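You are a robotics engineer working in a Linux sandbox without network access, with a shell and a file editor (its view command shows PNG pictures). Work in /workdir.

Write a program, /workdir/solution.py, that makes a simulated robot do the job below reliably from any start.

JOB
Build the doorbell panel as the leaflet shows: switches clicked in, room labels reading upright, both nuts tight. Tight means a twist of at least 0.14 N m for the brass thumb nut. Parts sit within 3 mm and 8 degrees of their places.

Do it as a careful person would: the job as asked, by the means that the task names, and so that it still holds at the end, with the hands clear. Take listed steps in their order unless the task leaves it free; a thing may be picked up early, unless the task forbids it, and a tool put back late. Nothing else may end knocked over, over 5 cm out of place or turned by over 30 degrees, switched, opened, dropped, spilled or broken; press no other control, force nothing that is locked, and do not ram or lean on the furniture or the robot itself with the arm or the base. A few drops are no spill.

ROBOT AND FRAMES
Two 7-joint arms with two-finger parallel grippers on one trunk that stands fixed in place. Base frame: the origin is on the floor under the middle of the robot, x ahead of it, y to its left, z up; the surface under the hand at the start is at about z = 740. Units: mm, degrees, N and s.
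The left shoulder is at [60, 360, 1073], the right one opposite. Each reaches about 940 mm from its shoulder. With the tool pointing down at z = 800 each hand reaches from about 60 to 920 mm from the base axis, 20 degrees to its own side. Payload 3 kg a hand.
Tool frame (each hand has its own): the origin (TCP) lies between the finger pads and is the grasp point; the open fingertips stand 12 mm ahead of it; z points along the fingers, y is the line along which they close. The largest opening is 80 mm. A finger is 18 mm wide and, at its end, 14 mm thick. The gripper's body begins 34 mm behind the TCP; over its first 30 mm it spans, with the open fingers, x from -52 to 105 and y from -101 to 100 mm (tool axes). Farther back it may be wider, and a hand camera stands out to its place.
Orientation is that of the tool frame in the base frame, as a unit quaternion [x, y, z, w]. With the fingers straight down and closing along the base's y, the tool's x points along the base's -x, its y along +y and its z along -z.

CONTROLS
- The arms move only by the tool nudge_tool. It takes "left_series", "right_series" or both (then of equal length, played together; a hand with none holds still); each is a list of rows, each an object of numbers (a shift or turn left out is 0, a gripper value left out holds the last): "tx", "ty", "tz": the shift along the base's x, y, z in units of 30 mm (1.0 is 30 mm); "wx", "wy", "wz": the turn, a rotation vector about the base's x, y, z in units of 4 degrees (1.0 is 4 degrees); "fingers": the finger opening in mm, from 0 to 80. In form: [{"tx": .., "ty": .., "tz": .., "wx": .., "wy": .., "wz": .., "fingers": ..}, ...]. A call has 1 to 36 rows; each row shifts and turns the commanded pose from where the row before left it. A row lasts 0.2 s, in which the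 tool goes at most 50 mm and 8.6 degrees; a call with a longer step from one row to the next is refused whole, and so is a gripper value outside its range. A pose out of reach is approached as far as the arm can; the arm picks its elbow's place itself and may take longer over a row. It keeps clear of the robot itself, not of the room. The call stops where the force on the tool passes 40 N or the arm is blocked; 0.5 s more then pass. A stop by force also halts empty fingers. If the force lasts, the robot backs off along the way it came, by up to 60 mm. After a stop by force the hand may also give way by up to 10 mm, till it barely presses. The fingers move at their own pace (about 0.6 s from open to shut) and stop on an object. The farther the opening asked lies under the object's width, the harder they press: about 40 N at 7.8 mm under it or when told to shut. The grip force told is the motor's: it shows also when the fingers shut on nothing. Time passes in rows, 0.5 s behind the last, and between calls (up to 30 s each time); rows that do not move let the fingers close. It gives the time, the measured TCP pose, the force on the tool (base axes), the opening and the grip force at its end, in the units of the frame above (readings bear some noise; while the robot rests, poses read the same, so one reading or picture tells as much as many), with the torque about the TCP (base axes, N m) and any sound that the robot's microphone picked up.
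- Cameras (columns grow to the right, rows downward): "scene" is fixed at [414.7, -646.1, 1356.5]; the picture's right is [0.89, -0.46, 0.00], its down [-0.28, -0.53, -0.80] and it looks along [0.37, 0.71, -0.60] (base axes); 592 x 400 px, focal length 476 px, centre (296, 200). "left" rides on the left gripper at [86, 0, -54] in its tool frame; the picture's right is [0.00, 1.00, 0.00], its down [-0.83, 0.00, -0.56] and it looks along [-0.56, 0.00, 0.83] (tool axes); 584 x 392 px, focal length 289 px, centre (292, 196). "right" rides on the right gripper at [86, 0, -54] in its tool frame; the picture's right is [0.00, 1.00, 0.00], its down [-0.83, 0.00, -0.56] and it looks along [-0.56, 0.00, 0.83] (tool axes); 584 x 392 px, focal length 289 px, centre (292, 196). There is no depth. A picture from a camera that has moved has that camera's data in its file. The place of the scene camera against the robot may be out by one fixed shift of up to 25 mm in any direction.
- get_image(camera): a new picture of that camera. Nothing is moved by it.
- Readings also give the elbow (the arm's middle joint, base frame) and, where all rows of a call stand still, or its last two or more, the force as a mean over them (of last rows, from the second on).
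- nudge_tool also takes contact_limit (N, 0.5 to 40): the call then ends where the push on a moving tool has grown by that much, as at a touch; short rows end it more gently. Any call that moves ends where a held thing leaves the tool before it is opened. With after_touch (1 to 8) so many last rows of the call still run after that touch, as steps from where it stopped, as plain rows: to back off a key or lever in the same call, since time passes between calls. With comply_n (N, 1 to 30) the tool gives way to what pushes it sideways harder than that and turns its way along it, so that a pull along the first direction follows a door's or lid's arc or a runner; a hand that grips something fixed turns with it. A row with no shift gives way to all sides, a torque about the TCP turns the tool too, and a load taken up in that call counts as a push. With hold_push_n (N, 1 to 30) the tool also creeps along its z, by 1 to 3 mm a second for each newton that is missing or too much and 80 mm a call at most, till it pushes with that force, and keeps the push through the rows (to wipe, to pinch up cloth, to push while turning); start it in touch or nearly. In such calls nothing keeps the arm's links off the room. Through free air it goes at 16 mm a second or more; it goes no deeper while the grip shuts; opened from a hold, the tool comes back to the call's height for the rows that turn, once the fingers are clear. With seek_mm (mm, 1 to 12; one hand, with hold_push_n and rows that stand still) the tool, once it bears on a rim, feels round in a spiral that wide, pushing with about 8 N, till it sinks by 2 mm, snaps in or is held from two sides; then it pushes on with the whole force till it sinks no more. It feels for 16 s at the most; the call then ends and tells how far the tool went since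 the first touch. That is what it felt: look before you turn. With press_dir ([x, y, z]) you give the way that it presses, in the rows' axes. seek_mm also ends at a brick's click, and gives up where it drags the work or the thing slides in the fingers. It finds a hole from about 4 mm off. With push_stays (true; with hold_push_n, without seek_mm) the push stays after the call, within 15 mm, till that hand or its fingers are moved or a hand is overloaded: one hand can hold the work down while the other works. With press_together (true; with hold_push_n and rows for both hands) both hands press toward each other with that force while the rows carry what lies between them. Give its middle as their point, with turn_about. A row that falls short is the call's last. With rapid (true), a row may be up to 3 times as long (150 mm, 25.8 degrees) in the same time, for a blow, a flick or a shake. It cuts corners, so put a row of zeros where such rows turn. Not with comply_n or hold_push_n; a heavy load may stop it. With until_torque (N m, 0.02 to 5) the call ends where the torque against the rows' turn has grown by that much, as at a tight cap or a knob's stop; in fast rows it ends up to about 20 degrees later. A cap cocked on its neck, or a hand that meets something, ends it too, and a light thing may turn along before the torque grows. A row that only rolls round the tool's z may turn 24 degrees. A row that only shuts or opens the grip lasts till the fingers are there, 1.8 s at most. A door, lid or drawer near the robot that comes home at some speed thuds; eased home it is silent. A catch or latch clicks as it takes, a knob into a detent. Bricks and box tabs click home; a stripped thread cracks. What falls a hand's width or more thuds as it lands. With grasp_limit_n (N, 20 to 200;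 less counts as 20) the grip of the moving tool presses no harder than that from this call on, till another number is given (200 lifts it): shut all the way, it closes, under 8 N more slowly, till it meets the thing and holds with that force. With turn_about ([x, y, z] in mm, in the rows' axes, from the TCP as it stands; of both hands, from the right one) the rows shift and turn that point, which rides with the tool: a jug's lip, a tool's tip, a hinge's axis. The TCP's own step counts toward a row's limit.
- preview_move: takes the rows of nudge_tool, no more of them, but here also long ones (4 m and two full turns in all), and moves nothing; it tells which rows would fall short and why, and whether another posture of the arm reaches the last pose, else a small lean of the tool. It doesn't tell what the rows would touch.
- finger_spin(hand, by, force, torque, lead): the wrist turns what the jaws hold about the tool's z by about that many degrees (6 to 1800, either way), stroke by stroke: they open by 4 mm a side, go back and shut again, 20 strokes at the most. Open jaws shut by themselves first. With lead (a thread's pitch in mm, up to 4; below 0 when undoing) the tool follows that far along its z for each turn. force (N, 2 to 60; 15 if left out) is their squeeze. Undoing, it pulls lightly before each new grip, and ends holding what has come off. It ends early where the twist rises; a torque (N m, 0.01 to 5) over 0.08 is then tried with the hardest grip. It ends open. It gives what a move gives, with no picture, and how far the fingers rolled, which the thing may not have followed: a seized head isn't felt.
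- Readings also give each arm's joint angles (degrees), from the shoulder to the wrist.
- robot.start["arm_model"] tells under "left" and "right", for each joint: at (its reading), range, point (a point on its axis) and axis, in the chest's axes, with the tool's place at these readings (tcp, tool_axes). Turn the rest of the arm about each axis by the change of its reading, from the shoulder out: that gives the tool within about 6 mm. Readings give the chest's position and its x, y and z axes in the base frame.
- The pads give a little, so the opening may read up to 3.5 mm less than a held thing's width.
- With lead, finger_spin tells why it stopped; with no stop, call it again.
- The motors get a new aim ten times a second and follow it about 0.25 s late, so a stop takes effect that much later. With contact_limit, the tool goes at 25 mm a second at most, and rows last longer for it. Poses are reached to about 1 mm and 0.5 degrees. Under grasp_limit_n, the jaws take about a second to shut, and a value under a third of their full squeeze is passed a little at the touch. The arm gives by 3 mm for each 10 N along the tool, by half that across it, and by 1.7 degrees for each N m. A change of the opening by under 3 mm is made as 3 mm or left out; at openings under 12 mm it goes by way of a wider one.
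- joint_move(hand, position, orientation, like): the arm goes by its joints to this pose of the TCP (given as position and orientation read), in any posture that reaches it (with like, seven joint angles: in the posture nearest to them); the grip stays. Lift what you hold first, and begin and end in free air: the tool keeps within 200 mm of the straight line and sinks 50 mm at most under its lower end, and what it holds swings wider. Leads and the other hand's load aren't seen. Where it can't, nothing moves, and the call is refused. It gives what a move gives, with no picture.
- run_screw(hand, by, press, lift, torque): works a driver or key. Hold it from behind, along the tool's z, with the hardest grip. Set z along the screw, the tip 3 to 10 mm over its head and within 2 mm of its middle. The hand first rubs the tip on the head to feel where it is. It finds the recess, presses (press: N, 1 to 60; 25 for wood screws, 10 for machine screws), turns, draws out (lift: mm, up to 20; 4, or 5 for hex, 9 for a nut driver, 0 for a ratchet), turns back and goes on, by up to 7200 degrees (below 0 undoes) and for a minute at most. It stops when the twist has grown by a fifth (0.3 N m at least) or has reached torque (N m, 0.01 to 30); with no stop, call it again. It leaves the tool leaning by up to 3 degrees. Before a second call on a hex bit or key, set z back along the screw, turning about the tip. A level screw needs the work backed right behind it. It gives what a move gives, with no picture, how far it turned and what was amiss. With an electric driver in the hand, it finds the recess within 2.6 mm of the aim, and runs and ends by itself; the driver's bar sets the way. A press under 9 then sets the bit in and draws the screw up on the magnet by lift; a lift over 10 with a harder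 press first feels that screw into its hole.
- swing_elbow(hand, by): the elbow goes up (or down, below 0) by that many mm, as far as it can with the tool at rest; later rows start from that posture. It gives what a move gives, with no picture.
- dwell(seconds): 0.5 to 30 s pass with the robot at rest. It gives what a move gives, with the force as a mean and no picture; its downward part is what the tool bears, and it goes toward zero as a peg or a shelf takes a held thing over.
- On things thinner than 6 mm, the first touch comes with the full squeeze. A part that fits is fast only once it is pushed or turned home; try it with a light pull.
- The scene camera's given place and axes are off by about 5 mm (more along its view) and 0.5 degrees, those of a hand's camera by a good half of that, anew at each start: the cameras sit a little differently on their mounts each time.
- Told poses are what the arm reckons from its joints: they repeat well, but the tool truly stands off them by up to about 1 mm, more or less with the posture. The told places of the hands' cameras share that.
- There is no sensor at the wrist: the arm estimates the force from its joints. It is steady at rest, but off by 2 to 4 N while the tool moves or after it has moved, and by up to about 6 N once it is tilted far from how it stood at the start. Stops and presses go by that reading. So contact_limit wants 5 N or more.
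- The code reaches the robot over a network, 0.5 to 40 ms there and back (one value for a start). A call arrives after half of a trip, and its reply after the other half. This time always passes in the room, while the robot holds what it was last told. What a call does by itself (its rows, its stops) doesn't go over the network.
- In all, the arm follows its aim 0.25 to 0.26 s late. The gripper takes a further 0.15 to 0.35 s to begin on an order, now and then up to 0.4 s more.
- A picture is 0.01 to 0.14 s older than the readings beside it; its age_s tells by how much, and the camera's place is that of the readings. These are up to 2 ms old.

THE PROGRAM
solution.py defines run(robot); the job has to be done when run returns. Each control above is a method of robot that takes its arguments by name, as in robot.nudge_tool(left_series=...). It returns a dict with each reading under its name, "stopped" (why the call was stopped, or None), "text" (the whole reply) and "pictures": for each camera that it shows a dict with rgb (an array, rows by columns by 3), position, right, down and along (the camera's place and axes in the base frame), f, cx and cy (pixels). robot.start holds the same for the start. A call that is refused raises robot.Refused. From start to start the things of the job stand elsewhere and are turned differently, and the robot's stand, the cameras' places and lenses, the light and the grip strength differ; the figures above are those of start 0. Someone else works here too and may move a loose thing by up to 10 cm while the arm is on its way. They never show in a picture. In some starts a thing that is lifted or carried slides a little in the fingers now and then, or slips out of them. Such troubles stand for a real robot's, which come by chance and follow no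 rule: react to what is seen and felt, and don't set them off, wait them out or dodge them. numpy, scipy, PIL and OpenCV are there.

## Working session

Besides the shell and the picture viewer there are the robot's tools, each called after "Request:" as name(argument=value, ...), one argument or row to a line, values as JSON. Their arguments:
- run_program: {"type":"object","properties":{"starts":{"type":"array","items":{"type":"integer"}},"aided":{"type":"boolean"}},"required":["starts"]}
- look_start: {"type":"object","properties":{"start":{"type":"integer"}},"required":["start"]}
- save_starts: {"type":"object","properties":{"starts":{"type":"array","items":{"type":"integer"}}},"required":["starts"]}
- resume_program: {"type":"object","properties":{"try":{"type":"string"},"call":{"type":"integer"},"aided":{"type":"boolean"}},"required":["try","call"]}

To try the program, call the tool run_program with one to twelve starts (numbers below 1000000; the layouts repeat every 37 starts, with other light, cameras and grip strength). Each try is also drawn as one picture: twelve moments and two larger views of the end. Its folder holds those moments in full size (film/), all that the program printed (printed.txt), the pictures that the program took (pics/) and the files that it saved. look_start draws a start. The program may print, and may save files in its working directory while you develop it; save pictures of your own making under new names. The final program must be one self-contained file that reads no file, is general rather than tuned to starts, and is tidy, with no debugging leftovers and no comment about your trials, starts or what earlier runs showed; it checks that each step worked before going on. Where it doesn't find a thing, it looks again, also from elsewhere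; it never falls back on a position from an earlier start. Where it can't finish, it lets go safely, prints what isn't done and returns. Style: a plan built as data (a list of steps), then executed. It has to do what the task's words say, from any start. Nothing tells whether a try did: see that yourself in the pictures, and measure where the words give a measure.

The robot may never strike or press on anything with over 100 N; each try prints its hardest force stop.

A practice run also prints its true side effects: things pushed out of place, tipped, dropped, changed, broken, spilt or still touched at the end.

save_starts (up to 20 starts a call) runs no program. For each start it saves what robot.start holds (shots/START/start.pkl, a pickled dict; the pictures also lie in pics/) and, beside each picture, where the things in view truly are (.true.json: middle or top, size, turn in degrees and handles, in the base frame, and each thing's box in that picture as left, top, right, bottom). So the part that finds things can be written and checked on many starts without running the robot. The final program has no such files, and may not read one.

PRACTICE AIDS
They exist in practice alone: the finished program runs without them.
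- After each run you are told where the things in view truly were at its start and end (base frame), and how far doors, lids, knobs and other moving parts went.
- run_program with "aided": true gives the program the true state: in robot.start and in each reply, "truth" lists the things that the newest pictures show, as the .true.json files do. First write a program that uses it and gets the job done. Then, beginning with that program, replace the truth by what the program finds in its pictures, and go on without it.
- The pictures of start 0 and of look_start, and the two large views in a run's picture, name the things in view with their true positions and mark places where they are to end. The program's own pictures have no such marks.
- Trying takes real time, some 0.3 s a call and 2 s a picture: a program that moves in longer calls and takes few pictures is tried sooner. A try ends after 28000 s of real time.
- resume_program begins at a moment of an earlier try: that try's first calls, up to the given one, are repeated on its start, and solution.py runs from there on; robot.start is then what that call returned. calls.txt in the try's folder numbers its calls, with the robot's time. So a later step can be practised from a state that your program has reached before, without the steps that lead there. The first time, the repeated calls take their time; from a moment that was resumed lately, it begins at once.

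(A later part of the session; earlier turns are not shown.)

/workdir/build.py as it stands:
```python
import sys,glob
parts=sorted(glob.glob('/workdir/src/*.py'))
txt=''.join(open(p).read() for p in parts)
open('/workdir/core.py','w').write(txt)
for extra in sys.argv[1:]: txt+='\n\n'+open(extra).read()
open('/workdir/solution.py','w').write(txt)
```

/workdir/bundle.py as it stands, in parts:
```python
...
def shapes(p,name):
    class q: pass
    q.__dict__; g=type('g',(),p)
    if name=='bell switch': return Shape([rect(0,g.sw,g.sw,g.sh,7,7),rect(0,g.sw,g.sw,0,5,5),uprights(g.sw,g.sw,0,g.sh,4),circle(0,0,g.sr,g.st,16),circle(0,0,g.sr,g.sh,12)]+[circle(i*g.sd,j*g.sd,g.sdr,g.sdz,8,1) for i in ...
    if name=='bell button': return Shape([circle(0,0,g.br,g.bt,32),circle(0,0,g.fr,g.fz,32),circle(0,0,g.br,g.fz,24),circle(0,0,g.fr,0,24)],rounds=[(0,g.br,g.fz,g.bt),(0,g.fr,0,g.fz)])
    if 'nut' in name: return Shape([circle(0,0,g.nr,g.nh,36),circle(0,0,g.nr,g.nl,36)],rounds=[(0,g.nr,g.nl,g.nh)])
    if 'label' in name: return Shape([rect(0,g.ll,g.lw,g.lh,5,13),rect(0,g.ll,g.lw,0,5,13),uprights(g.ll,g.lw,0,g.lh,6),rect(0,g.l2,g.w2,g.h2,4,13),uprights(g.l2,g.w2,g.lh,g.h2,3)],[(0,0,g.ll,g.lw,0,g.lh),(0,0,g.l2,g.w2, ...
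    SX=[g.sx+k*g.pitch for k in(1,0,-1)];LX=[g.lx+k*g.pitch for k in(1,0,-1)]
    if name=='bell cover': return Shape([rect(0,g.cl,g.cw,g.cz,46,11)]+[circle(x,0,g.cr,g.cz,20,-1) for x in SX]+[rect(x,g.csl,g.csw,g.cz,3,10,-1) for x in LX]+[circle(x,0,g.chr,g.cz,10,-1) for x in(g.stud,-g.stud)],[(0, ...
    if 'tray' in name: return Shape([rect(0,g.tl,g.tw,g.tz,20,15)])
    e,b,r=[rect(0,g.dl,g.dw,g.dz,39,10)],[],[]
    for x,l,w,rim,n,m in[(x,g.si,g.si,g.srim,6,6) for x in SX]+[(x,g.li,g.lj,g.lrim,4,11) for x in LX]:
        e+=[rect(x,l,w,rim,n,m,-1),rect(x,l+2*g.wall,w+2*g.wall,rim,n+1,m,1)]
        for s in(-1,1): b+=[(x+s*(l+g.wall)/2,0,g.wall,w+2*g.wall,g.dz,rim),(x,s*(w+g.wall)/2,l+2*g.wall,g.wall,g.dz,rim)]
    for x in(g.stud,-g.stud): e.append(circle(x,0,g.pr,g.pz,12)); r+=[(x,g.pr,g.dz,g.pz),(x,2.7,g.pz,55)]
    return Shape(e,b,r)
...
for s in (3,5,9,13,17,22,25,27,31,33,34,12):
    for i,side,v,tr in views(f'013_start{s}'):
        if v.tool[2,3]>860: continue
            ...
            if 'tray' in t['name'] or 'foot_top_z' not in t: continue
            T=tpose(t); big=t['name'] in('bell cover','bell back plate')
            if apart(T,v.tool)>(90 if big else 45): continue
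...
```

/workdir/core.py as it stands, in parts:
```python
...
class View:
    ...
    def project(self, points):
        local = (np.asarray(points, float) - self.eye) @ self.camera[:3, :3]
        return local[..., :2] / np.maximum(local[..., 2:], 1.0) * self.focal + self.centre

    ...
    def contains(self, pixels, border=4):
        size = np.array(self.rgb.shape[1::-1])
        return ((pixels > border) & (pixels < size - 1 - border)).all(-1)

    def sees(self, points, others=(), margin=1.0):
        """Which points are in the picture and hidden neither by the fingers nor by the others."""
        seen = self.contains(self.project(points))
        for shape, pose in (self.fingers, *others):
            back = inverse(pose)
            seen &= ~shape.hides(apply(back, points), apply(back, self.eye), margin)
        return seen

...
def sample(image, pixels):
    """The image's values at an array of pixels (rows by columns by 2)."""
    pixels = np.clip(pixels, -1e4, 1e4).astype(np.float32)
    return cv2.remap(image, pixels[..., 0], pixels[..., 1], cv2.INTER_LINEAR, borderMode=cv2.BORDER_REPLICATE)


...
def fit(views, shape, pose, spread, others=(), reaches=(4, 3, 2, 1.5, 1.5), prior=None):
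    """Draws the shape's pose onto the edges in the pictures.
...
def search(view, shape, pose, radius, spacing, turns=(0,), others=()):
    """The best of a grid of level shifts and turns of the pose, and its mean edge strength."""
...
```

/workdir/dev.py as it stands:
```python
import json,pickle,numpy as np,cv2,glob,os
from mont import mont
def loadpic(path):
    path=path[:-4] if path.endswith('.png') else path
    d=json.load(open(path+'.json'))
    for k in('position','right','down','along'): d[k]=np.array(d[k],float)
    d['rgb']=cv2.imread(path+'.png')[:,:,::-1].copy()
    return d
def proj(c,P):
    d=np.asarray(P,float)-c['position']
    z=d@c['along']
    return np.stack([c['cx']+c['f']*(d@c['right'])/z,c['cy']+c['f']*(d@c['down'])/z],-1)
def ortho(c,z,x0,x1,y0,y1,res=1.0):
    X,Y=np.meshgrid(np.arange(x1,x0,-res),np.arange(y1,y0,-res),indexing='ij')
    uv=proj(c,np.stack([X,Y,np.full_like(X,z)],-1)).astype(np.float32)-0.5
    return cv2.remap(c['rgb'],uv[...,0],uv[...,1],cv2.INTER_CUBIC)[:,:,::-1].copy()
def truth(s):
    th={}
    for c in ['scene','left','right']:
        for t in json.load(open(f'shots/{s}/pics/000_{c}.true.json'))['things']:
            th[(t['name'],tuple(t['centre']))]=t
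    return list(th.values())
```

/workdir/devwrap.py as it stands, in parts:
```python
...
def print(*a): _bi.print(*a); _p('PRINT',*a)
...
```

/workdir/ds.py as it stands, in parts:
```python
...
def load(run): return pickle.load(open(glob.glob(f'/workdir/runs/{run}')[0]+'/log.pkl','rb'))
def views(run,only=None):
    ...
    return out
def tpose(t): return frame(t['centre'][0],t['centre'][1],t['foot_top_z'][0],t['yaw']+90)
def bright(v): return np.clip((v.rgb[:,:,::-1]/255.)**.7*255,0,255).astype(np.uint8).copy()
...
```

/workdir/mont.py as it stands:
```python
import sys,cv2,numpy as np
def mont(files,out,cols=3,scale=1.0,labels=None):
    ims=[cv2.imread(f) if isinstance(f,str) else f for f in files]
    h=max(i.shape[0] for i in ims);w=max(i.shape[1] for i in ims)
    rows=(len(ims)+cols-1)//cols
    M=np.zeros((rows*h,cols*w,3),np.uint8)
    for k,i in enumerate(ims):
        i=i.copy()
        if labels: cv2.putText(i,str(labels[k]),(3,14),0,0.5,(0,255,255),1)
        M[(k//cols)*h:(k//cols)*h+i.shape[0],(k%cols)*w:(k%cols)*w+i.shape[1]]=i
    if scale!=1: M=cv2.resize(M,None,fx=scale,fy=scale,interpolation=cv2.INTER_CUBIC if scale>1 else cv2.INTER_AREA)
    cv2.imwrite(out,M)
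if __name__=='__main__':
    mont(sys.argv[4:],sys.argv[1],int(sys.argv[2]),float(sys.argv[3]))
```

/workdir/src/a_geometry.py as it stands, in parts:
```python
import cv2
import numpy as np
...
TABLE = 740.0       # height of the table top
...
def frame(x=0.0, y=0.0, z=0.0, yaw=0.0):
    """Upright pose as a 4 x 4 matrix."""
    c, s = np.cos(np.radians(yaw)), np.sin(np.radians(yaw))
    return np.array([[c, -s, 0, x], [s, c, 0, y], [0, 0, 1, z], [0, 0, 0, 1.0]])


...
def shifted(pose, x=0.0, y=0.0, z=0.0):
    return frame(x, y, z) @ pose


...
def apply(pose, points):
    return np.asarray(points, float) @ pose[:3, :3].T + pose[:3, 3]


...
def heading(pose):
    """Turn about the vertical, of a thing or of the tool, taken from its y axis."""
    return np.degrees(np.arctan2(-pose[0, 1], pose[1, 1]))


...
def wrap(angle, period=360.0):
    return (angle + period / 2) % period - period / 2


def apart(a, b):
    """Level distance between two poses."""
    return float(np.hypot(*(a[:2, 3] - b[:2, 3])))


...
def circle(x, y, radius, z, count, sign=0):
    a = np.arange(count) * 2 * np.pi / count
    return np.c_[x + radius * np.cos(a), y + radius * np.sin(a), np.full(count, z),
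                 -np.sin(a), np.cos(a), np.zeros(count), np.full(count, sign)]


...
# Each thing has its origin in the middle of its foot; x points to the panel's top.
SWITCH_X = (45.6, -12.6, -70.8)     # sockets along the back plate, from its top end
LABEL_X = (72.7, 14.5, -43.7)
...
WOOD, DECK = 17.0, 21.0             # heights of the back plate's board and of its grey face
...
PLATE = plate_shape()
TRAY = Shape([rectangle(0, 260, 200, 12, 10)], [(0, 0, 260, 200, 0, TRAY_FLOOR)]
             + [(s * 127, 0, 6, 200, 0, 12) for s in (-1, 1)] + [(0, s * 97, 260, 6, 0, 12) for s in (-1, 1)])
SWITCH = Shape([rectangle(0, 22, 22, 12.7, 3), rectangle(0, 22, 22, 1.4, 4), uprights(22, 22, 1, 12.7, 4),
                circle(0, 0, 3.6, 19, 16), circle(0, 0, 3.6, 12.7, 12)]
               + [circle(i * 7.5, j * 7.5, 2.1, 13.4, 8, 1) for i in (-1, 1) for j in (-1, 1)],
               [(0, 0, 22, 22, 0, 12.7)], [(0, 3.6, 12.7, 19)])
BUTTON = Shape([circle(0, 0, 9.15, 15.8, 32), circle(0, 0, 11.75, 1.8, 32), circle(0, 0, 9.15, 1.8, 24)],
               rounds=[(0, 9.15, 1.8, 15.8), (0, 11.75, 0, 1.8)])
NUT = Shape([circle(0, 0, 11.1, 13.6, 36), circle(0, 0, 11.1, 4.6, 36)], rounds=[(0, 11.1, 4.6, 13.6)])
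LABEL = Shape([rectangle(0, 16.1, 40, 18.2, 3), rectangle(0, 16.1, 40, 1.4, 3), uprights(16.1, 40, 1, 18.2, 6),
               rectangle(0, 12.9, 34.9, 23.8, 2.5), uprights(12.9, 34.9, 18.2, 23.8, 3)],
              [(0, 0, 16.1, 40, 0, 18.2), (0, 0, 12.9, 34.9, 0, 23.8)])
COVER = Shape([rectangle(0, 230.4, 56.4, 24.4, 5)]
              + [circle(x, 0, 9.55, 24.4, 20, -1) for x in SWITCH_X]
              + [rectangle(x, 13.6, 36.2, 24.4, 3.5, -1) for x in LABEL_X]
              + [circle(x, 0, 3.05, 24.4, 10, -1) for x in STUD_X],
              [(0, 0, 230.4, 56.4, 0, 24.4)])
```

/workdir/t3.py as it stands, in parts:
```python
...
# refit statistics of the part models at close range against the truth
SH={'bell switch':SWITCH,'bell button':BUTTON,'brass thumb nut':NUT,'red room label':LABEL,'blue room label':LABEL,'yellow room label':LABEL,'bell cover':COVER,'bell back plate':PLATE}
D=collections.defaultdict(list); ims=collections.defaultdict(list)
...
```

```bash
cd /workdir && cat > src/c_seeing.py <<'E'


# ---------------------------------------------------------------- finding things

CELL = 2.0
GRID = np.stack(np.meshgrid(np.arange(440, 1000, CELL), np.arange(-560, 560, CELL), indexing="ij"), -1)


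def colours(rgb):
    """Redness and blueness against green, and brightness, all as logarithms."""
    red, green, blue = np.moveaxis(np.log(rgb.astype(np.float32) + 4), -1, 0)
    return red - green, blue - green, np.maximum(np.maximum(red, green), blue)


def ramp(value, low, high):
    return np.clip((value - low) / (high - low), 0, 1)


def darkness(r, b, v):
    return ramp(v, 5.2, 3.6) * ramp(r, -0.8, -0.3) * ramp(r, 1.6, 1.0)


def paleness(r, b, v):
    return ramp(np.hypot(r, b), 0.7, 0.0) * ramp(v, 3.6, 4.6)


def yellowness(r, b, v):
    return ramp(b, -0.6, -1.2) * ramp(r, 0.55, 0.35)


def redness(r, b, v):
    return ramp(r, 0.6, 1.1) * ramp(b, -1.0, -0.6)


def blueness(r, b, v):
    return ramp(b, 0.15, 0.4) * ramp(r, -0.1, -0.4)


def tealness(r, b, v):
    return ramp(r, -0.15, -0.45) * ramp(np.abs(b), 0.45, 0.25)


def coolness(r, b, v):
    return ramp(r - b, 1.2, -0.2)


@dataclass(frozen=True)
class Kind:
    """A sort of thing: how it looks and how it is gripped."""
    name: str
    shape: Shape
    size: tuple         # length, width and height
    period: int         # it looks the same after this turn; 0 if it is round
    tint: object        # how much a colour is its own, from 0 to 1
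    grip: float = 0.0   # width between the fingers
    tips: float = 0.0   # height of the fingertips above its foot


BACK_PLATE = Kind("back plate", PLATE, (237, 62, DECK), 360, coolness)
TEAL_TRAY = Kind("tray", TRAY, (260, 200, 12), 180, tealness)
BELL_COVER = Kind("cover", COVER, (230, 56, 24), 360, paleness, 56.4, 11.0)
BELL_SWITCH = Kind("switch", SWITCH, (22, 22, 20), 90, darkness, 22.0, 5.5)
BELL_BUTTON = Kind("button", BUTTON, (23, 23, 19), 0, paleness, 18.3, 6.0)
THUMB_NUT = Kind("nut", NUT, (22, 22, 16), 0, yellowness, 22.2, 3.0)
LABELS = tuple(Kind(f"{colour} label", LABEL, (16, 40, 24), 180, tint, 40.0, 9.0)
               for colour, tint in (("red", redness), ("yellow", yellowness), ("blue", blueness)))
PARTS = (BELL_SWITCH, BELL_BUTTON, THUMB_NUT, *LABELS, BELL_COVER)


class Overhead:
    """A picture laid onto a level, as if seen from straight above."""

    def __init__(self, view, z):
        points = np.dstack([GRID, np.full(GRID.shape[:2], z)])
        pixels = view.project(points)
        self.known = view.contains(pixels)
        self.known[self.known] = view.sees(points[self.known], margin=2.0)
        self.colours = colours(sample(cv2.GaussianBlur(view.rgb, (0, 0), 0.9), pixels))

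    def mean(self, values, boxes, turn):
        """For each cell, the mean of the values in boxes (x, y, length, width) around it, and the part known."""
        half = max(np.hypot(abs(x) + length / 2, abs(y) + width / 2) for x, y, length, width in boxes) // CELL
        ticks = np.arange(-half, half + 1) * CELL
        local = np.stack(np.meshgrid(ticks, ticks, indexing="ij"), -1) @ frame(yaw=turn)[:2, :2]
        kernel = np.any([(np.abs(local - (x, y)) <= (length / 2, width / 2)).all(-1)
                         for x, y, length, width in boxes], 0).astype(np.float32)
        known, total = (cv2.filter2D(image.astype(np.float32), -1, kernel / kernel.sum(),
                                     borderType=cv2.BORDER_CONSTANT) for image in (self.known, values * self.known))
        return total / np.maximum(known, 1e-3), known

    def patches(self, kind, count):
        """Where a patch of the kind's size and colour stands out most: contrast and rough pose."""
        length, width, _ = kind.size
        tint, large = kind.tint(*self.colours), length > 100
        best, best_turn = np.zeros(tint.shape), np.zeros(tint.shape)
        for turn in range(-90, 90, 5) if large else (0,):
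            if large:
                body = [(0, 0, length, width)]
                around = [[(0, s * (width / 2 + 12), length, 16)] for s in (-1, 1)]
                around.append([(s * (length / 2 + 12), 0, 16, width) for s in (-1, 1)])
            else:
                body = [(0, 0, 18, 18)]
                around = [[(s * 27, 0, 10, 64) for s in (-1, 1)], [(0, s * 27, 64, 10) for s in (-1, 1)]]
            inside, known = self.mean(tint, body, turn)
            steps = [(inside - outside) * (seen > 0.1)
                     for outside, seen in (self.mean(tint, boxes, turn) for boxes in around)]
            score = (np.mean(steps, 0) + np.min(steps, 0)) / 2 * ramp(known, 0.3, 0.8)
            best_turn[score > best] = turn
            best = np.maximum(best, score)
        found = []
        while len(found) < count and best.max() > 0.05:
            cell = np.unravel_index(best.argmax(), best.shape)
            found.append((float(best[cell]), frame(*GRID[cell], TABLE, best_turn[cell])))
            best[np.linalg.norm(GRID - GRID[cell], axis=-1) < max(20, 0.7 * width)] = 0
        return found


def match(view, kind, pose, radius, turns=(0,), others=(), height=1.5):
    """Searches around a pose for a thing that stands level. Gives its pose, edge strength and share."""
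    spacing = max(1.0, radius / 6)
    pose, _ = search(view, kind.shape, pose, radius, spacing, turns, others)
    if spacing > 1.2:
        turn = np.diff(turns).min() / 3 if len(turns) > 1 else 0
        pose, _ = search(view, kind.shape, pose, spacing, spacing / 3, {-turn, 0, turn}, others)
    pose, share = fit([view], kind.shape, pose, (5, 5, height, 0.02, 0.02, 5 if kind.period else 0.01), others)
    return pose, search(view, kind.shape, pose, 0, 1.0, others=others)[1], share
E
sed -i 's/^import cv2/from dataclasses import dataclass\n\nimport cv2/' src/a_geometry.py
python3 build.py
cat > t4.py <<'E'
from ds import *
import sys,time,pickle
NM={'switch':'bell switch','button':'bell button','nut':'brass thumb nut','red label':'red room label','yellow label':'yellow room label','blue label':'blue room label','cover':'bell cover','back plate':'bell back plate','tray':'tray'}
rows=[]
for s in map(int,sys.argv[2:]):
    V=views(f'013_start{s}'); TR={(t['name'],tuple(t['centre'])):t for _,_,_,tr in V for t in tr if 'foot_top_z' in t}
    for i,side,v,tr in V:
        if v.tool[2,3]>1050 : continue
        O=Overhead(v,754)
        for k in PARTS[:-1]:
            T=[tpose(t) for t in TR.values() if NM[k.name] in t['name']]
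            hit=set()
            for c,p in O.patches(k,5):
                turns=(0,) if not k.period else range(0,k.period,10)
                q,sc,sh=match(v,k,shifted(p,z=2),9,turns,height=3)
                top=apply(q,[(a*k.size[0]*.33,b*k.size[1]*.33,k.size[2]*.7) for a in(-1,0,1) for b in(-1,0,1)])
                own=k.tint(*colours(sample(v.rgb,v.project(top)[None]))).mean()
                d=[apart(q,t) for t in T]; j=int(np.argmin(d)); d0=apart(p,T[j])
                if d0<14: hit.add(j)
                rows.append((s,i,k.name,np.linalg.norm(v.eye-q[:3,3]),d0,d[j],c,sc,sh,own,q[0,3],q[1,3],q[2,3]-T[j][2,3],wrap(heading(q)-heading(T[j]),k.period or 1e-3),v.sees(apply(q,[(a*16,b*(k.size[1]/2+5),z) for a in(-1,1) for b in(-1,1) for z in(0,20)])).mean()))
            for j,t in enumerate(T):
                if j not in hit and v.sees(apply(t,[(a*16,b*22,z) for a in(-1,1) for b in(-1,1) for z in(0,20)])).all(): print('missed',s,i,k.name,t[:3,3],round(np.linalg.norm(v.eye-t[:3,3])))
pickle.dump(rows,open(sys.argv[1],'wb'))
E
export OMP_NUM_THREADS=1 OPENBLAS_NUM_THREADS=1
time (python3 t4.py r1.pkl 3 5 9 13 17 22 & python3 t4.py r2.pkl 25 27 31 33 34 12; wait)
```

```text
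missed 3 1 switch [796. 238. 740.] 453
missed 3 1 button [845. 263. 740.] 491
missed 3 5 switch [796. 238. 740.] 436
missed 3 5 button [845. 263. 740.] 475
missed 3 7 button [845. 263. 740.] 354
missed 3 46 red label [ 750. -242.  744.] 175
missed 5 1 button [710. 351. 740.] 420
missed 5 2 button [745. 170. 744.] 617
missed 5 5 button [710. 351. 740.] 423
missed 5 7 button [710. 351. 740.] 309
missed 9 5 switch [756. 346. 740.] 441
missed 9 5 button [841. 262. 744.] 467
missed 9 7 switch [756. 346. 740.] 325
missed 9 7 button [841. 262. 744.] 348
missed 13 41 red label [ 691. -110.  744.] 205
missed 13 43 red label [ 691. -110.  744.] 185
missed 17 5 switch [789. 430. 740.] 502
missed 17 7 switch [789. 430. 740.] 388
missed 17 33 red label [754. -95. 744.] 99
missed 22 5 button [722. 288. 740.] 407
missed 22 7 button [722. 288. 740.] 290
missed 22 33 red label [ 742. -196.  744.] 187
missed 25 5 switch [778. 416. 740.] 489
missed 25 7 switch [778. 416. 740.] 376
missed 25 31 red label [ 736. -119.  744.] 207
missed 25 33 red label [ 736. -119.  744.] 188
missed 25 38 red label [ 736. -119.  744.] 134
missed 27 1 button [782. 235. 740.] 473
missed 27 5 button [782. 235. 740.] 436
missed 27 7 button [782. 235. 740.] 318
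missed 31 7 switch [734. 201. 740.] 285
missed 33 1 button [718. 216. 740.] 396
missed 33 5 button [718. 216. 740.] 387
missed 33 36 red label [ 747. -327.  744.] 161
missed 33 43 red label [ 747. -327.  744.] 190
missed 34 2 switch [831. 422. 740.] 748
missed 34 5 switch [831. 422. 740.] 524
missed 34 5 button [756. 389. 740.] 465
missed 34 7 switch [831. 422. 740.] 408
missed 34 7 button [756. 389. 740.] 350
missed 12 1 switch [753. 371. 740.] 505
missed 12 1 button [650. 380. 740.] 433
missed 12 5 button [650. 380. 740.] 416
missed 12 7 button [650. 380. 740.] 314
missed 12 36 red label [ 747. -196.  744.] 150
missed 12 38 red label [ 747. -196.  744.] 125
missed 12 41 red label [ 747. -196.  744.] 199
real	3m14.480s
user	6m9.304s
sys	0m0.661s
```

```bash
cd /workdir && cat > t5.py <<'E'
from ds import *
import sys
ims=[];lab=[]
for a in sys.argv[1:]:
    s,i,n=a.split(':'); (i,side,v,tr),=views(f'013_start{s}',(int(i),)); k=[k for k in PARTS+(BACK_PLATE,TEAL_TRAY) if k.name.startswith(n)][0]
    O=Overhead(v,754); t=k.tint(*O.colours)*O.known
    pts=np.dstack([GRID,np.full(GRID.shape[:2],754)]); rgb=sample(bright(v),v.project(pts))*O.known[...,None]
    im=cv2.cvtColor((t*255).astype(np.uint8),cv2.COLOR_GRAY2BGR)
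    for c,p in O.patches(k,6):
        u=(int((p[1,3]+560)/2),int((p[0,3]-440)/2)); cv2.circle(im,u,10,(0,0,255),1); cv2.putText(im,f'{c:.2f}',(u[0]+10,u[1]),0,.35,(0,255,0))
    sl=slice(180,560) if side=='left' else slice(0,380)
    ims+=[rgb[:,sl].copy(),im[:,sl].copy()];lab+=[a,'']
mont(ims,'v/a.png',4,1,lab)
E
python3 t5.py 3:7:sw 9:7:sw 5:7:bu 12:7:bu 34:7:bu 25:38:red
```

```text
(no output)
```

View /workdir/v/a.png

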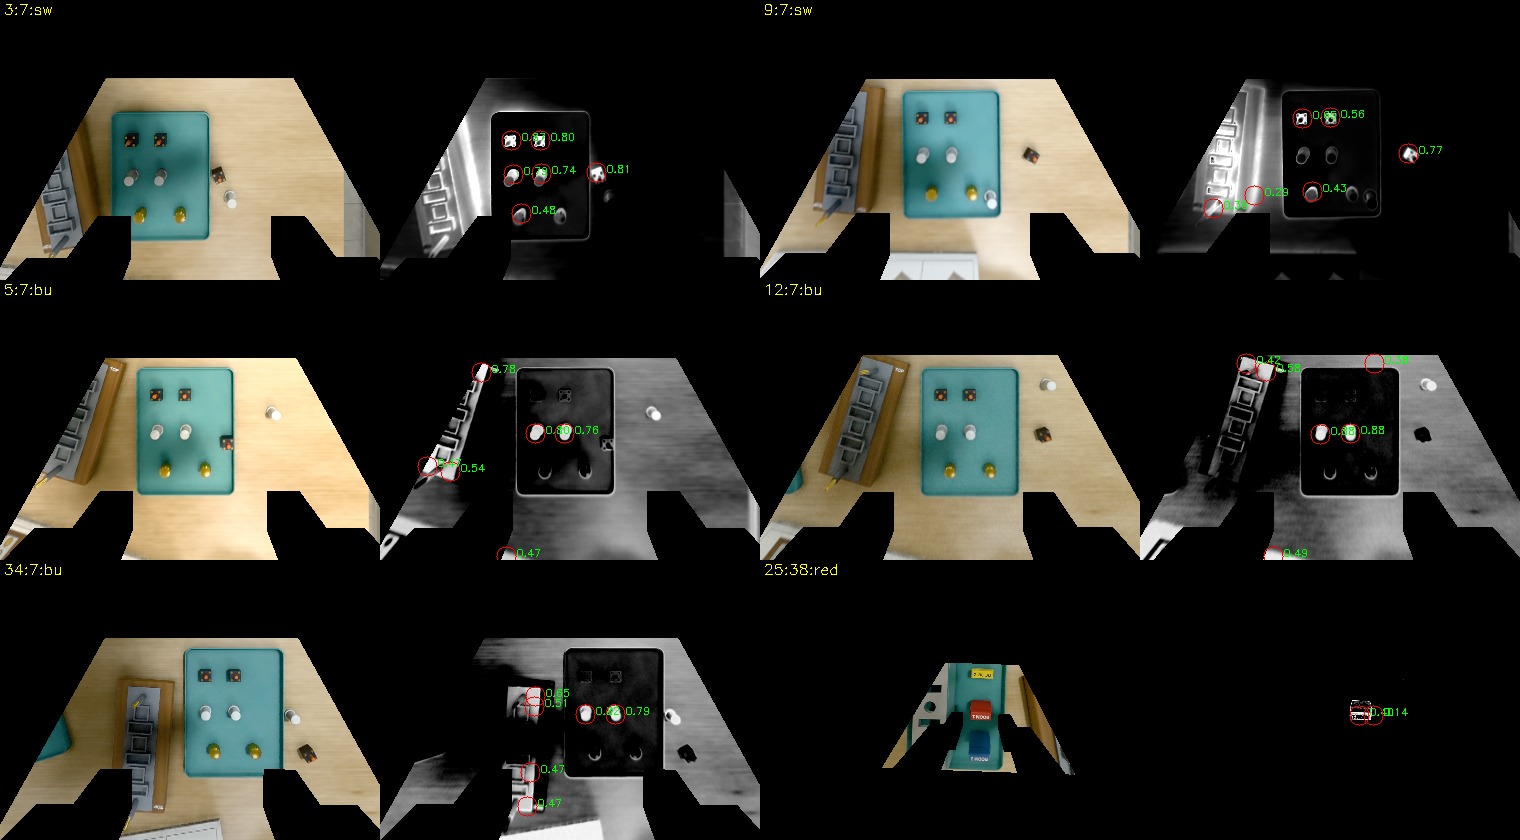

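```bash
cd /workdir && cat > t6.py <<'E'
from ds import *
import collections
D=collections.defaultdict(list)
P={'bell switch':{'stem':[(0,0,19)],'top':[(7.5,0,12.7),(-7.5,0,12.7),(0,7.5,12.7),(0,-7.5,12.7)],'mid':[(0,0,4)]},
'bell button':{'top':[(0,0,17),(4,0,17),(-4,0,17),(0,4,17),(0,-4,17)],'mid':[(0,0,1)]},
'brass thumb nut':{'top':[(0,0,14),(5,0,14),(-5,0,14),(0,5,14),(0,-5,14)],'mid':[(0,0,5)]},
'bell cover':{'top':[(x,y,24) for x in(-80,0,80) for y in(-23,23)]}}
for c in('red','yellow','blue'): P[c+' room label']={'top':[(x,y,23.8) for x in(-4.8,4.8) for y in(-10,0,10)],'mid':[(0,y,5) for y in(-8,0,8)]}
for s in (3,5,9,13,17,22,25,27,31,33,34,12):
    for i,side,v,tr in views(f'013_start{s}'):
        if v.tool[2,3]>1050: continue
        im=cv2.GaussianBlur(v.rgb,(0,0),.7)
        for t in tr:
            for k,pts in P.get(t['name'],{}).items():
                W=apply(tpose(t),pts)
                if v.sees(W,margin=6).all() and v.contains(v.project(W),15).all() and np.linalg.norm(W[0]-v.eye)<420: D[t['name'],k].append(np.median(np.array(colours(sample(im,v.project(W)[None])))[:,0],1))
np.set_printoptions(linewidth=200,suppress=True)
for k in sorted(D):
    a=np.array(D[k]); print(k,len(a),*[n+str(np.percentile(a[:,j],[1,10,50,90,99]).round(2)) for j,n in enumerate('rbv')])
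E
python3 t6.py; python3 - <<'E'
import sys; sys.path.insert(0,'/workdir')
from dev import *
import json,glob
for s in range(37):
    f=glob.glob(f'/workdir/shots/{s}/**/*.true.json',recursive=True)
    seen=set()
    for g in f:
        j=json.load(open(g)); j=j if isinstance(j,list) else j.get('things',j)
        for t in j:
            if t.get('tilt',0)>1 and ('bell' in t['name'] or 'nut' in t['name'] or 'label' in t['name']) and t['name'] not in seen: seen.add(t['name']); print(s,t)
E
```

```text
('bell button', 'mid') 199 r[-0.43 -0.3  -0.1   0.05  0.18] b[-0.64 -0.25 -0.09  0.    0.04] v[3.47 3.76 4.79 5.25 5.51]
('bell button', 'top') 161 r[-0.06 -0.06 -0.02  0.02  0.04] b[-0.15 -0.08 -0.04  0.02  0.04] v[4.56 4.8  5.39 5.55 5.56]
('bell cover', 'top') 29 r[-0.07 -0.05 -0.02  0.02  0.03] b[-0.1  -0.08 -0.02  0.02  0.04] v[4.83 4.87 5.05 5.25 5.42]
('bell switch', 'mid') 143 r[-0.83 -0.14  0.21  0.64  0.86] b[-1.36 -0.92 -0.19  0.1   0.3 ] v[2.08 2.48 3.66 4.41 4.9 ]
('bell switch', 'stem') 139 r[0.51 0.61 0.74 0.83 0.99] b[-1.69 -1.36 -0.86 -0.52 -0.24] v[4.17 4.6  5.2  5.45 5.55]
('bell switch', 'top') 130 r[-0.2  -0.14 -0.01  0.28  0.5 ] b[-0.88 -0.53 -0.05  0.14  0.23] v[2.02 2.67 3.6  4.02 4.26]
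('blue room label', 'mid') 92 r[-2.31 -2.22 -2.03 -1.66 -1.36] b[0.44 0.47 0.51 0.56 0.61] v[3.61 3.95 4.45 4.7  4.93]
('blue room label', 'top') 78 r[-1.37 -1.09 -0.76 -0.46 -0.37] b[0.05 0.27 0.38 0.48 0.53] v[4.15 4.35 4.86 5.16 5.27]
('brass thumb nut', 'mid') 114 r[-0.36 -0.26  0.1   0.24  0.28] b[-2.98 -2.7  -2.25 -1.33 -0.76] v[3.5  3.79 4.45 4.93 5.23]
('brass thumb nut', 'top') 99 r[0.19 0.21 0.25 0.29 0.32] b[-2.71 -2.63 -2.38 -1.73 -0.97] v[4.44 4.58 4.74 5.06 5.39]
('red room label', 'mid') 126 r[0.11 1.21 1.55 1.73 1.99] b[-1.23 -1.03 -0.64 -0.1  -0.01] v[3.94 4.3  4.64 5.28 5.48]
('red room label', 'top') 105 r[-0.31  0.62  0.98  1.36  1.45] b[-0.62 -0.5  -0.19 -0.08  0.02] v[4.56 4.71 5.07 5.27 5.37]
('yellow room label', 'mid') 90 r[0.01 0.08 0.15 0.19 0.21] b[-3.11 -2.8  -1.99 -0.94 -0.26] v[4.47 4.68 5.13 5.45 5.55]
('yellow room label', 'top') 78 r[-0.27  0.08  0.14  0.19  0.2 ] b[-2.31 -1.99 -1.41 -0.96 -0.75] v[4.69 5.01 5.32 5.48 5.55]
```

```bash
cd /workdir && python3 - <<'E'
p='src/c_seeing.py'; s=open(p).read()
a=s.index("def darkness"); b=s.index("def blueness")
s=s[:a]+'''def darkness(r, b, v):
    return ramp(v, 4.9, 4.0) * ramp(r, -0.7, -0.3) * ramp(r, 1.2, 0.7)


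def orangeness(r, b, v):
    return ramp(r, 0.3, 0.55) * ramp(r + b, 0.7, 0.4) * ramp(v, 3.6, 4.1)


def paleness(r, b, v):
    return ramp(np.hypot(r + 0.02, b + 0.02), 0.45, 0.08) * ramp(v, 3.6, 4.5)


def yellowness(r, b, v):
    return ramp(b, -0.6, -1.2) * ramp(r, 0.5, 0.33) * ramp(v, 3.2, 3.9)


def redness(r, b, v):
    return ramp(r, 0.4, 0.8) * ramp(r + b, 0.0, 0.4)


'''+s[b:]
s=s.replace("return ramp(b, 0.15, 0.4) * ramp(r, -0.1, -0.4)","return ramp(b, 0.1, 0.35) * ramp(r, -0.15, -0.45)")
s=s.replace("around = [[(s * 27, 0, 10, 64) for s in (-1, 1)], [(0, s * 27, 64, 10) for s in (-1, 1)]]",
"around = [[(26 * i, 26 * j, 10 + 40 * abs(j), 10 + 40 * abs(i))]\n                          for i, j in ((1, 0), (-1, 0), (0, 1), (0, -1))]")
s=s.replace("score = (np.mean(steps, 0) + np.min(steps, 0)) / 2 * ramp(known, 0.3, 0.8)","score = np.sort(steps, 0)[:2].mean(0) * ramp(known, 0.3, 0.8)")
open(p,'w').write(s)
p='t4.py'; s=open(p).read()
s=s.replace("if v.tool[2,3]>1050 : continue","if v.tool[2,3]>1050 or v.tool[2,3]<800 or i==24 or i>50: continue").replace("O.patches(k,5)","O.patches(k,8)")
s=s.replace("""top=apply(q,[(a*k.size[0]*.33,b*k.size[1]*.33,k.size[2]*.7) for a in(-1,0,1) for b in(-1,0,1)])
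                own=k.tint(*colours(sample(v.rgb,v.project(top)[None]))).mean()""","""top=apply(q,[(a*k.size[0]*.25,b*k.size[1]*.25,k.size[2]*.7) for a in(-1,0,1) for b in(-1,0,1)])
                own=k.tint(*colours(sample(v.rgb,v.project(top)[None]))).mean()
                if k is BELL_SWITCH: own=min(own*2,orangeness(*colours(sample(v.rgb,v.project(apply(q,[(0,0,18.5),(0,0,17)]))[None]))).mean())""")
open(p,'w').write(s)
E
python3 build.py
export OMP_NUM_THREADS=1 OPENBLAS_NUM_THREADS=1
time (python3 t4.py r1.pkl 3 5 9 13 17 22 & python3 t4.py r2.pkl 25 27 31 33 34 12; wait)
cat > t7.py <<'E'
import pickle,numpy as np
np.set_printoptions(linewidth=200,suppress=True)
R=pickle.load(open('r1.pkl','rb'))+pickle.load(open('r2.pkl','rb'))
for k in sorted({r[2] for r in R}):
  for far in(0,1):
    rr=[r for r in R if r[2]==k and (r[3]>230)==far and r[14]>.99 and r[10]<900]
    T=np.array([r[3:] for r in rr if r[4]<14]); F=np.array([r[3:] for r in rr if r[4]>30])
    if not len(T): continue
    G=T[T[:,2]<5]
    print(k,'far' if far else 'near',len(T),'badfit',len(T)-len(G),'err',np.percentile(G[:,2],[50,99]).round(1),'yaw',np.percentile(abs(G[:,10]),[50,90,100]).round(0),'min c/sc/sh/own',G[:,3:7].min(0).round(2),'p10',np.percentile(G[:,3:7],10,0).round(2))
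    if len(F):
        F=F[F[:,6]>.35]; F=F[np.argsort(-F[:,4]*F[:,5])][:3]; print('     false',[f[3:7].round(2).tolist() for f in F])
E
python3 t7.py
```

```text
missed 3 1 switch [796. 238. 740.] 453
missed 3 5 switch [796. 238. 740.] 436
missed 13 7 switch [767. 433. 740.] 381
missed 17 5 switch [789. 430. 740.] 502
missed 17 7 switch [789. 430. 740.] 388
missed 25 5 switch [778. 416. 740.] 489
missed 25 7 switch [778. 416. 740.] 376
missed 25 31 blue label [ 806. -122.  744.] 265
missed 27 29 red label [ 704. -333.  744.] 294
missed 34 2 switch [831. 422. 740.] 748
missed 34 5 switch [831. 422. 740.] 524
missed 34 7 switch [831. 422. 740.] 408
missed 34 19 switch [831. 422. 740.] 198
missed 12 1 switch [753. 371. 740.] 505
blue label near 24 badfit 0 err [0.6 2.1] yaw [0. 1. 2.] min c/sc/sh/own [0.8  0.48 0.83 0.8 ] p10 [0.87 0.55 0.9  0.88]
     false [[0.27, 0.46, 0.3, 0.47]]
blue label far 50 badfit 4 err [2.  4.9] yaw [0. 1. 3.] min c/sc/sh/own [0.57 0.42 0.56 0.62] p10 [0.62 0.54 0.7  0.77]
     false []
button near 26 badfit 0 err [1.  2.1] yaw [0. 0. 0.] min c/sc/sh/own [0.39 0.57 0.69 0.63] p10 [0.47 0.65 0.92 0.87]
     false [[0.62, 0.49, 0.59, 0.42], [0.42, 0.43, 0.58, 0.42], [0.27, 0.47, 0.5, 0.73]]
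button far 146 badfit 30 err [2.2 4.8] yaw [0. 0. 0.] min c/sc/sh/own [0.18 0.35 0.5  0.8 ] p10 [0.49 0.72 0.92 0.91]
     false [[0.43, 0.58, 0.69, 0.91], [0.4, 0.63, 0.63, 0.57], [0.42, 0.62, 0.62, 1.0]]
nut near 33 badfit 1 err [1.1 4.3] yaw [0. 0. 0.] min c/sc/sh/own [0.36 0.41 0.66 0.8 ] p10 [0.92 0.77 0.74 0.89]
     false [[0.19, 0.65, 0.56, 0.94], [0.19, 0.57, 0.62, 1.0], [0.27, 0.57, 0.58, 1.0]]
nut far 86 badfit 32 err [2.8 5. ] yaw [0. 0. 0.] min c/sc/sh/own [0.26 0.82 0.59 0.64] p10 [0.79 0.86 0.79 0.76]
     false [[0.34, 0.71, 0.78, 1.0], [0.39, 0.71, 0.76, 0.99], [0.52, 0.69, 0.78, 1.0]]
red label near 41 badfit 3 err [1.1 4.5] yaw [0. 1. 2.] min c/sc/sh/own [0.6  0.7  0.71 0.61] p10 [0.8  0.75 0.79 0.78]
     false []
red label far 35 badfit 2 err [2.1 4.8] yaw [0. 2. 4.] min c/sc/sh/own [0.73 0.63 0.61 0.47] p10 [0.81 0.7  0.75 0.59]
     false []
switch near 25 badfit 0 err [0.8 2. ] yaw [ 0.  1. 16.] min c/sc/sh/own [0.15 0.41 0.42 1.  ] p10 [0.2  0.79 0.95 1.  ]
     false [[0.5, 0.23, 0.43, 0.51], [0.37, 0.17, 0.55, 0.55], [0.46, 0.23, 0.39, 0.4]]
switch far 104 badfit 12 err [1.7 4.8] yaw [0. 1. 3.] min c/sc/sh/own [0.39 0.64 0.66 0.57] p10 [0.66 0.73 0.83 1.  ]
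     false [[0.41, 0.49, 0.56, 0.56], [0.44, 0.33, 0.51, 0.63], [0.3, 0.31, 0.51, 0.78]]
yellow label near 16 badfit 0 err [0.5 1.2] yaw [0. 0. 0.] min c/sc/sh/own [0.68 0.74 0.77 0.8 ] p10 [0.8  0.77 0.88 0.92]
     false [[0.15, 0.35, 0.56, 0.56], [0.92, 0.38, 0.5, 0.5], [0.18, 0.34, 0.55, 0.38]]
yellow label far 34 badfit 0 err [1.5 4. ] yaw [0. 1. 1.] min c/sc/sh/own [0.67 0.69 0.76 0.62] p10 [0.78 0.76 0.82 0.99]
     false [[0.31, 0.57, 0.68, 0.67], [0.32, 0.57, 0.64, 0.63], [0.79, 0.6, 0.6, 0.91]]
real	2m16.068s
user	4m25.702s
sys	0m0.443s
```

```bash
cd /workdir && cat > t8.py <<'E'
from ds import *
import collections
prof=collections.defaultdict(list); ims=[]
for s in (3,5,9,13,17,22,25,27,31,33,34,12):
    for i,side,v,tr in views(f'013_start{s}'):
        if v.tool[2,3]>830: continue
        for t in tr:
            if 'label' not in t['name'] or apart(tpose(t),v.tool)>20: continue
            k=[k for k in LABELS if k.name[:3]==t['name'][:3]][0]
            q,sc,sh=match(v,k,tpose(t),3,(-2,0,2))
            X,Y=np.meshgrid(np.arange(6,-6.01,-.25),np.arange(17,-17.01,-.25),indexing='ij')
            im=sample(v.rgb,v.project(apply(q,np.dstack([X,Y,X*0+23.8]))))
            g=np.sqrt(im.astype(np.float32)+4)[...,1]
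            ink=np.abs(g[12:37]-np.median(np.r_[g[2:7],g[-7:-2]],0)).mean(0); prof[k.name].append(ink/ink.mean())
            if s in(3,9,25,33): ims.append(im[:,:,::-1].copy())
mont(ims,'v/a.png',6,1.8)
np.set_printoptions(linewidth=250,suppress=True)
print(Y[0,::4])
for k,a in prof.items(): print(k,np.mean(a,0)[::4].round(1))
ims=[cv2.resize(cv2.imread(glob.glob(f'shots/{s}/pics/*scene.png')[0])[20:330,360:],None,fx=1,fy=1) for s in(1,2,3,4,7,11,14,19,20,23,29,36)]
a=cv2.imread('v/a.png'); mont(ims,'v/b.png',6,1.065); b=cv2.imread('v/b.png'); w=min(a.shape[1],b.shape[1]); cv2.imwrite('v/a.png',np.vstack([a[:,:w],b[:,:w]]))
E
python3 t8.py
```

```text
[ 17.  16.  15.  14.  13.  12.  11.  10.   9.   8.   7.   6.   5.   4.   3.   2.   1.   0.  -1.  -2.  -3.  -4.  -5.  -6.  -7.  -8.  -9. -10. -11. -12. -13. -14. -15. -16. -17.]
blue label [0.2 0.2 0.2 1.2 1.6 0.8 1.4 1.5 0.8 1.7 0.9 0.9 1.6 1.1 1.3 1.5 0.8 0.9 1.7 0.6 1.9 1.1 1.3 1.3 1.8 0.5 0.1 0.3 1.1 1.2 1.8 0.7 0.1 0.1 0.2]
red label [0.2 0.2 0.2 1.3 1.4 0.8 1.4 1.4 1.  1.6 0.9 0.9 1.6 1.  1.4 1.4 0.8 1.1 1.6 0.8 1.8 1.3 1.3 1.3 1.8 0.6 0.1 0.3 1.  1.8 1.3 0.5 0.1 0.1 0.2]
yellow label [0.3 0.3 0.3 0.8 1.8 0.7 1.5 1.4 0.5 2.  0.7 0.7 1.6 0.8 1.3 1.2 0.7 0.8 2.1 0.4 2.5 1.1 1.4 1.3 2.3 0.3 0.2 0.3 1.4 1.2 1.6 0.4 0.3 0.3 0.4]
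```

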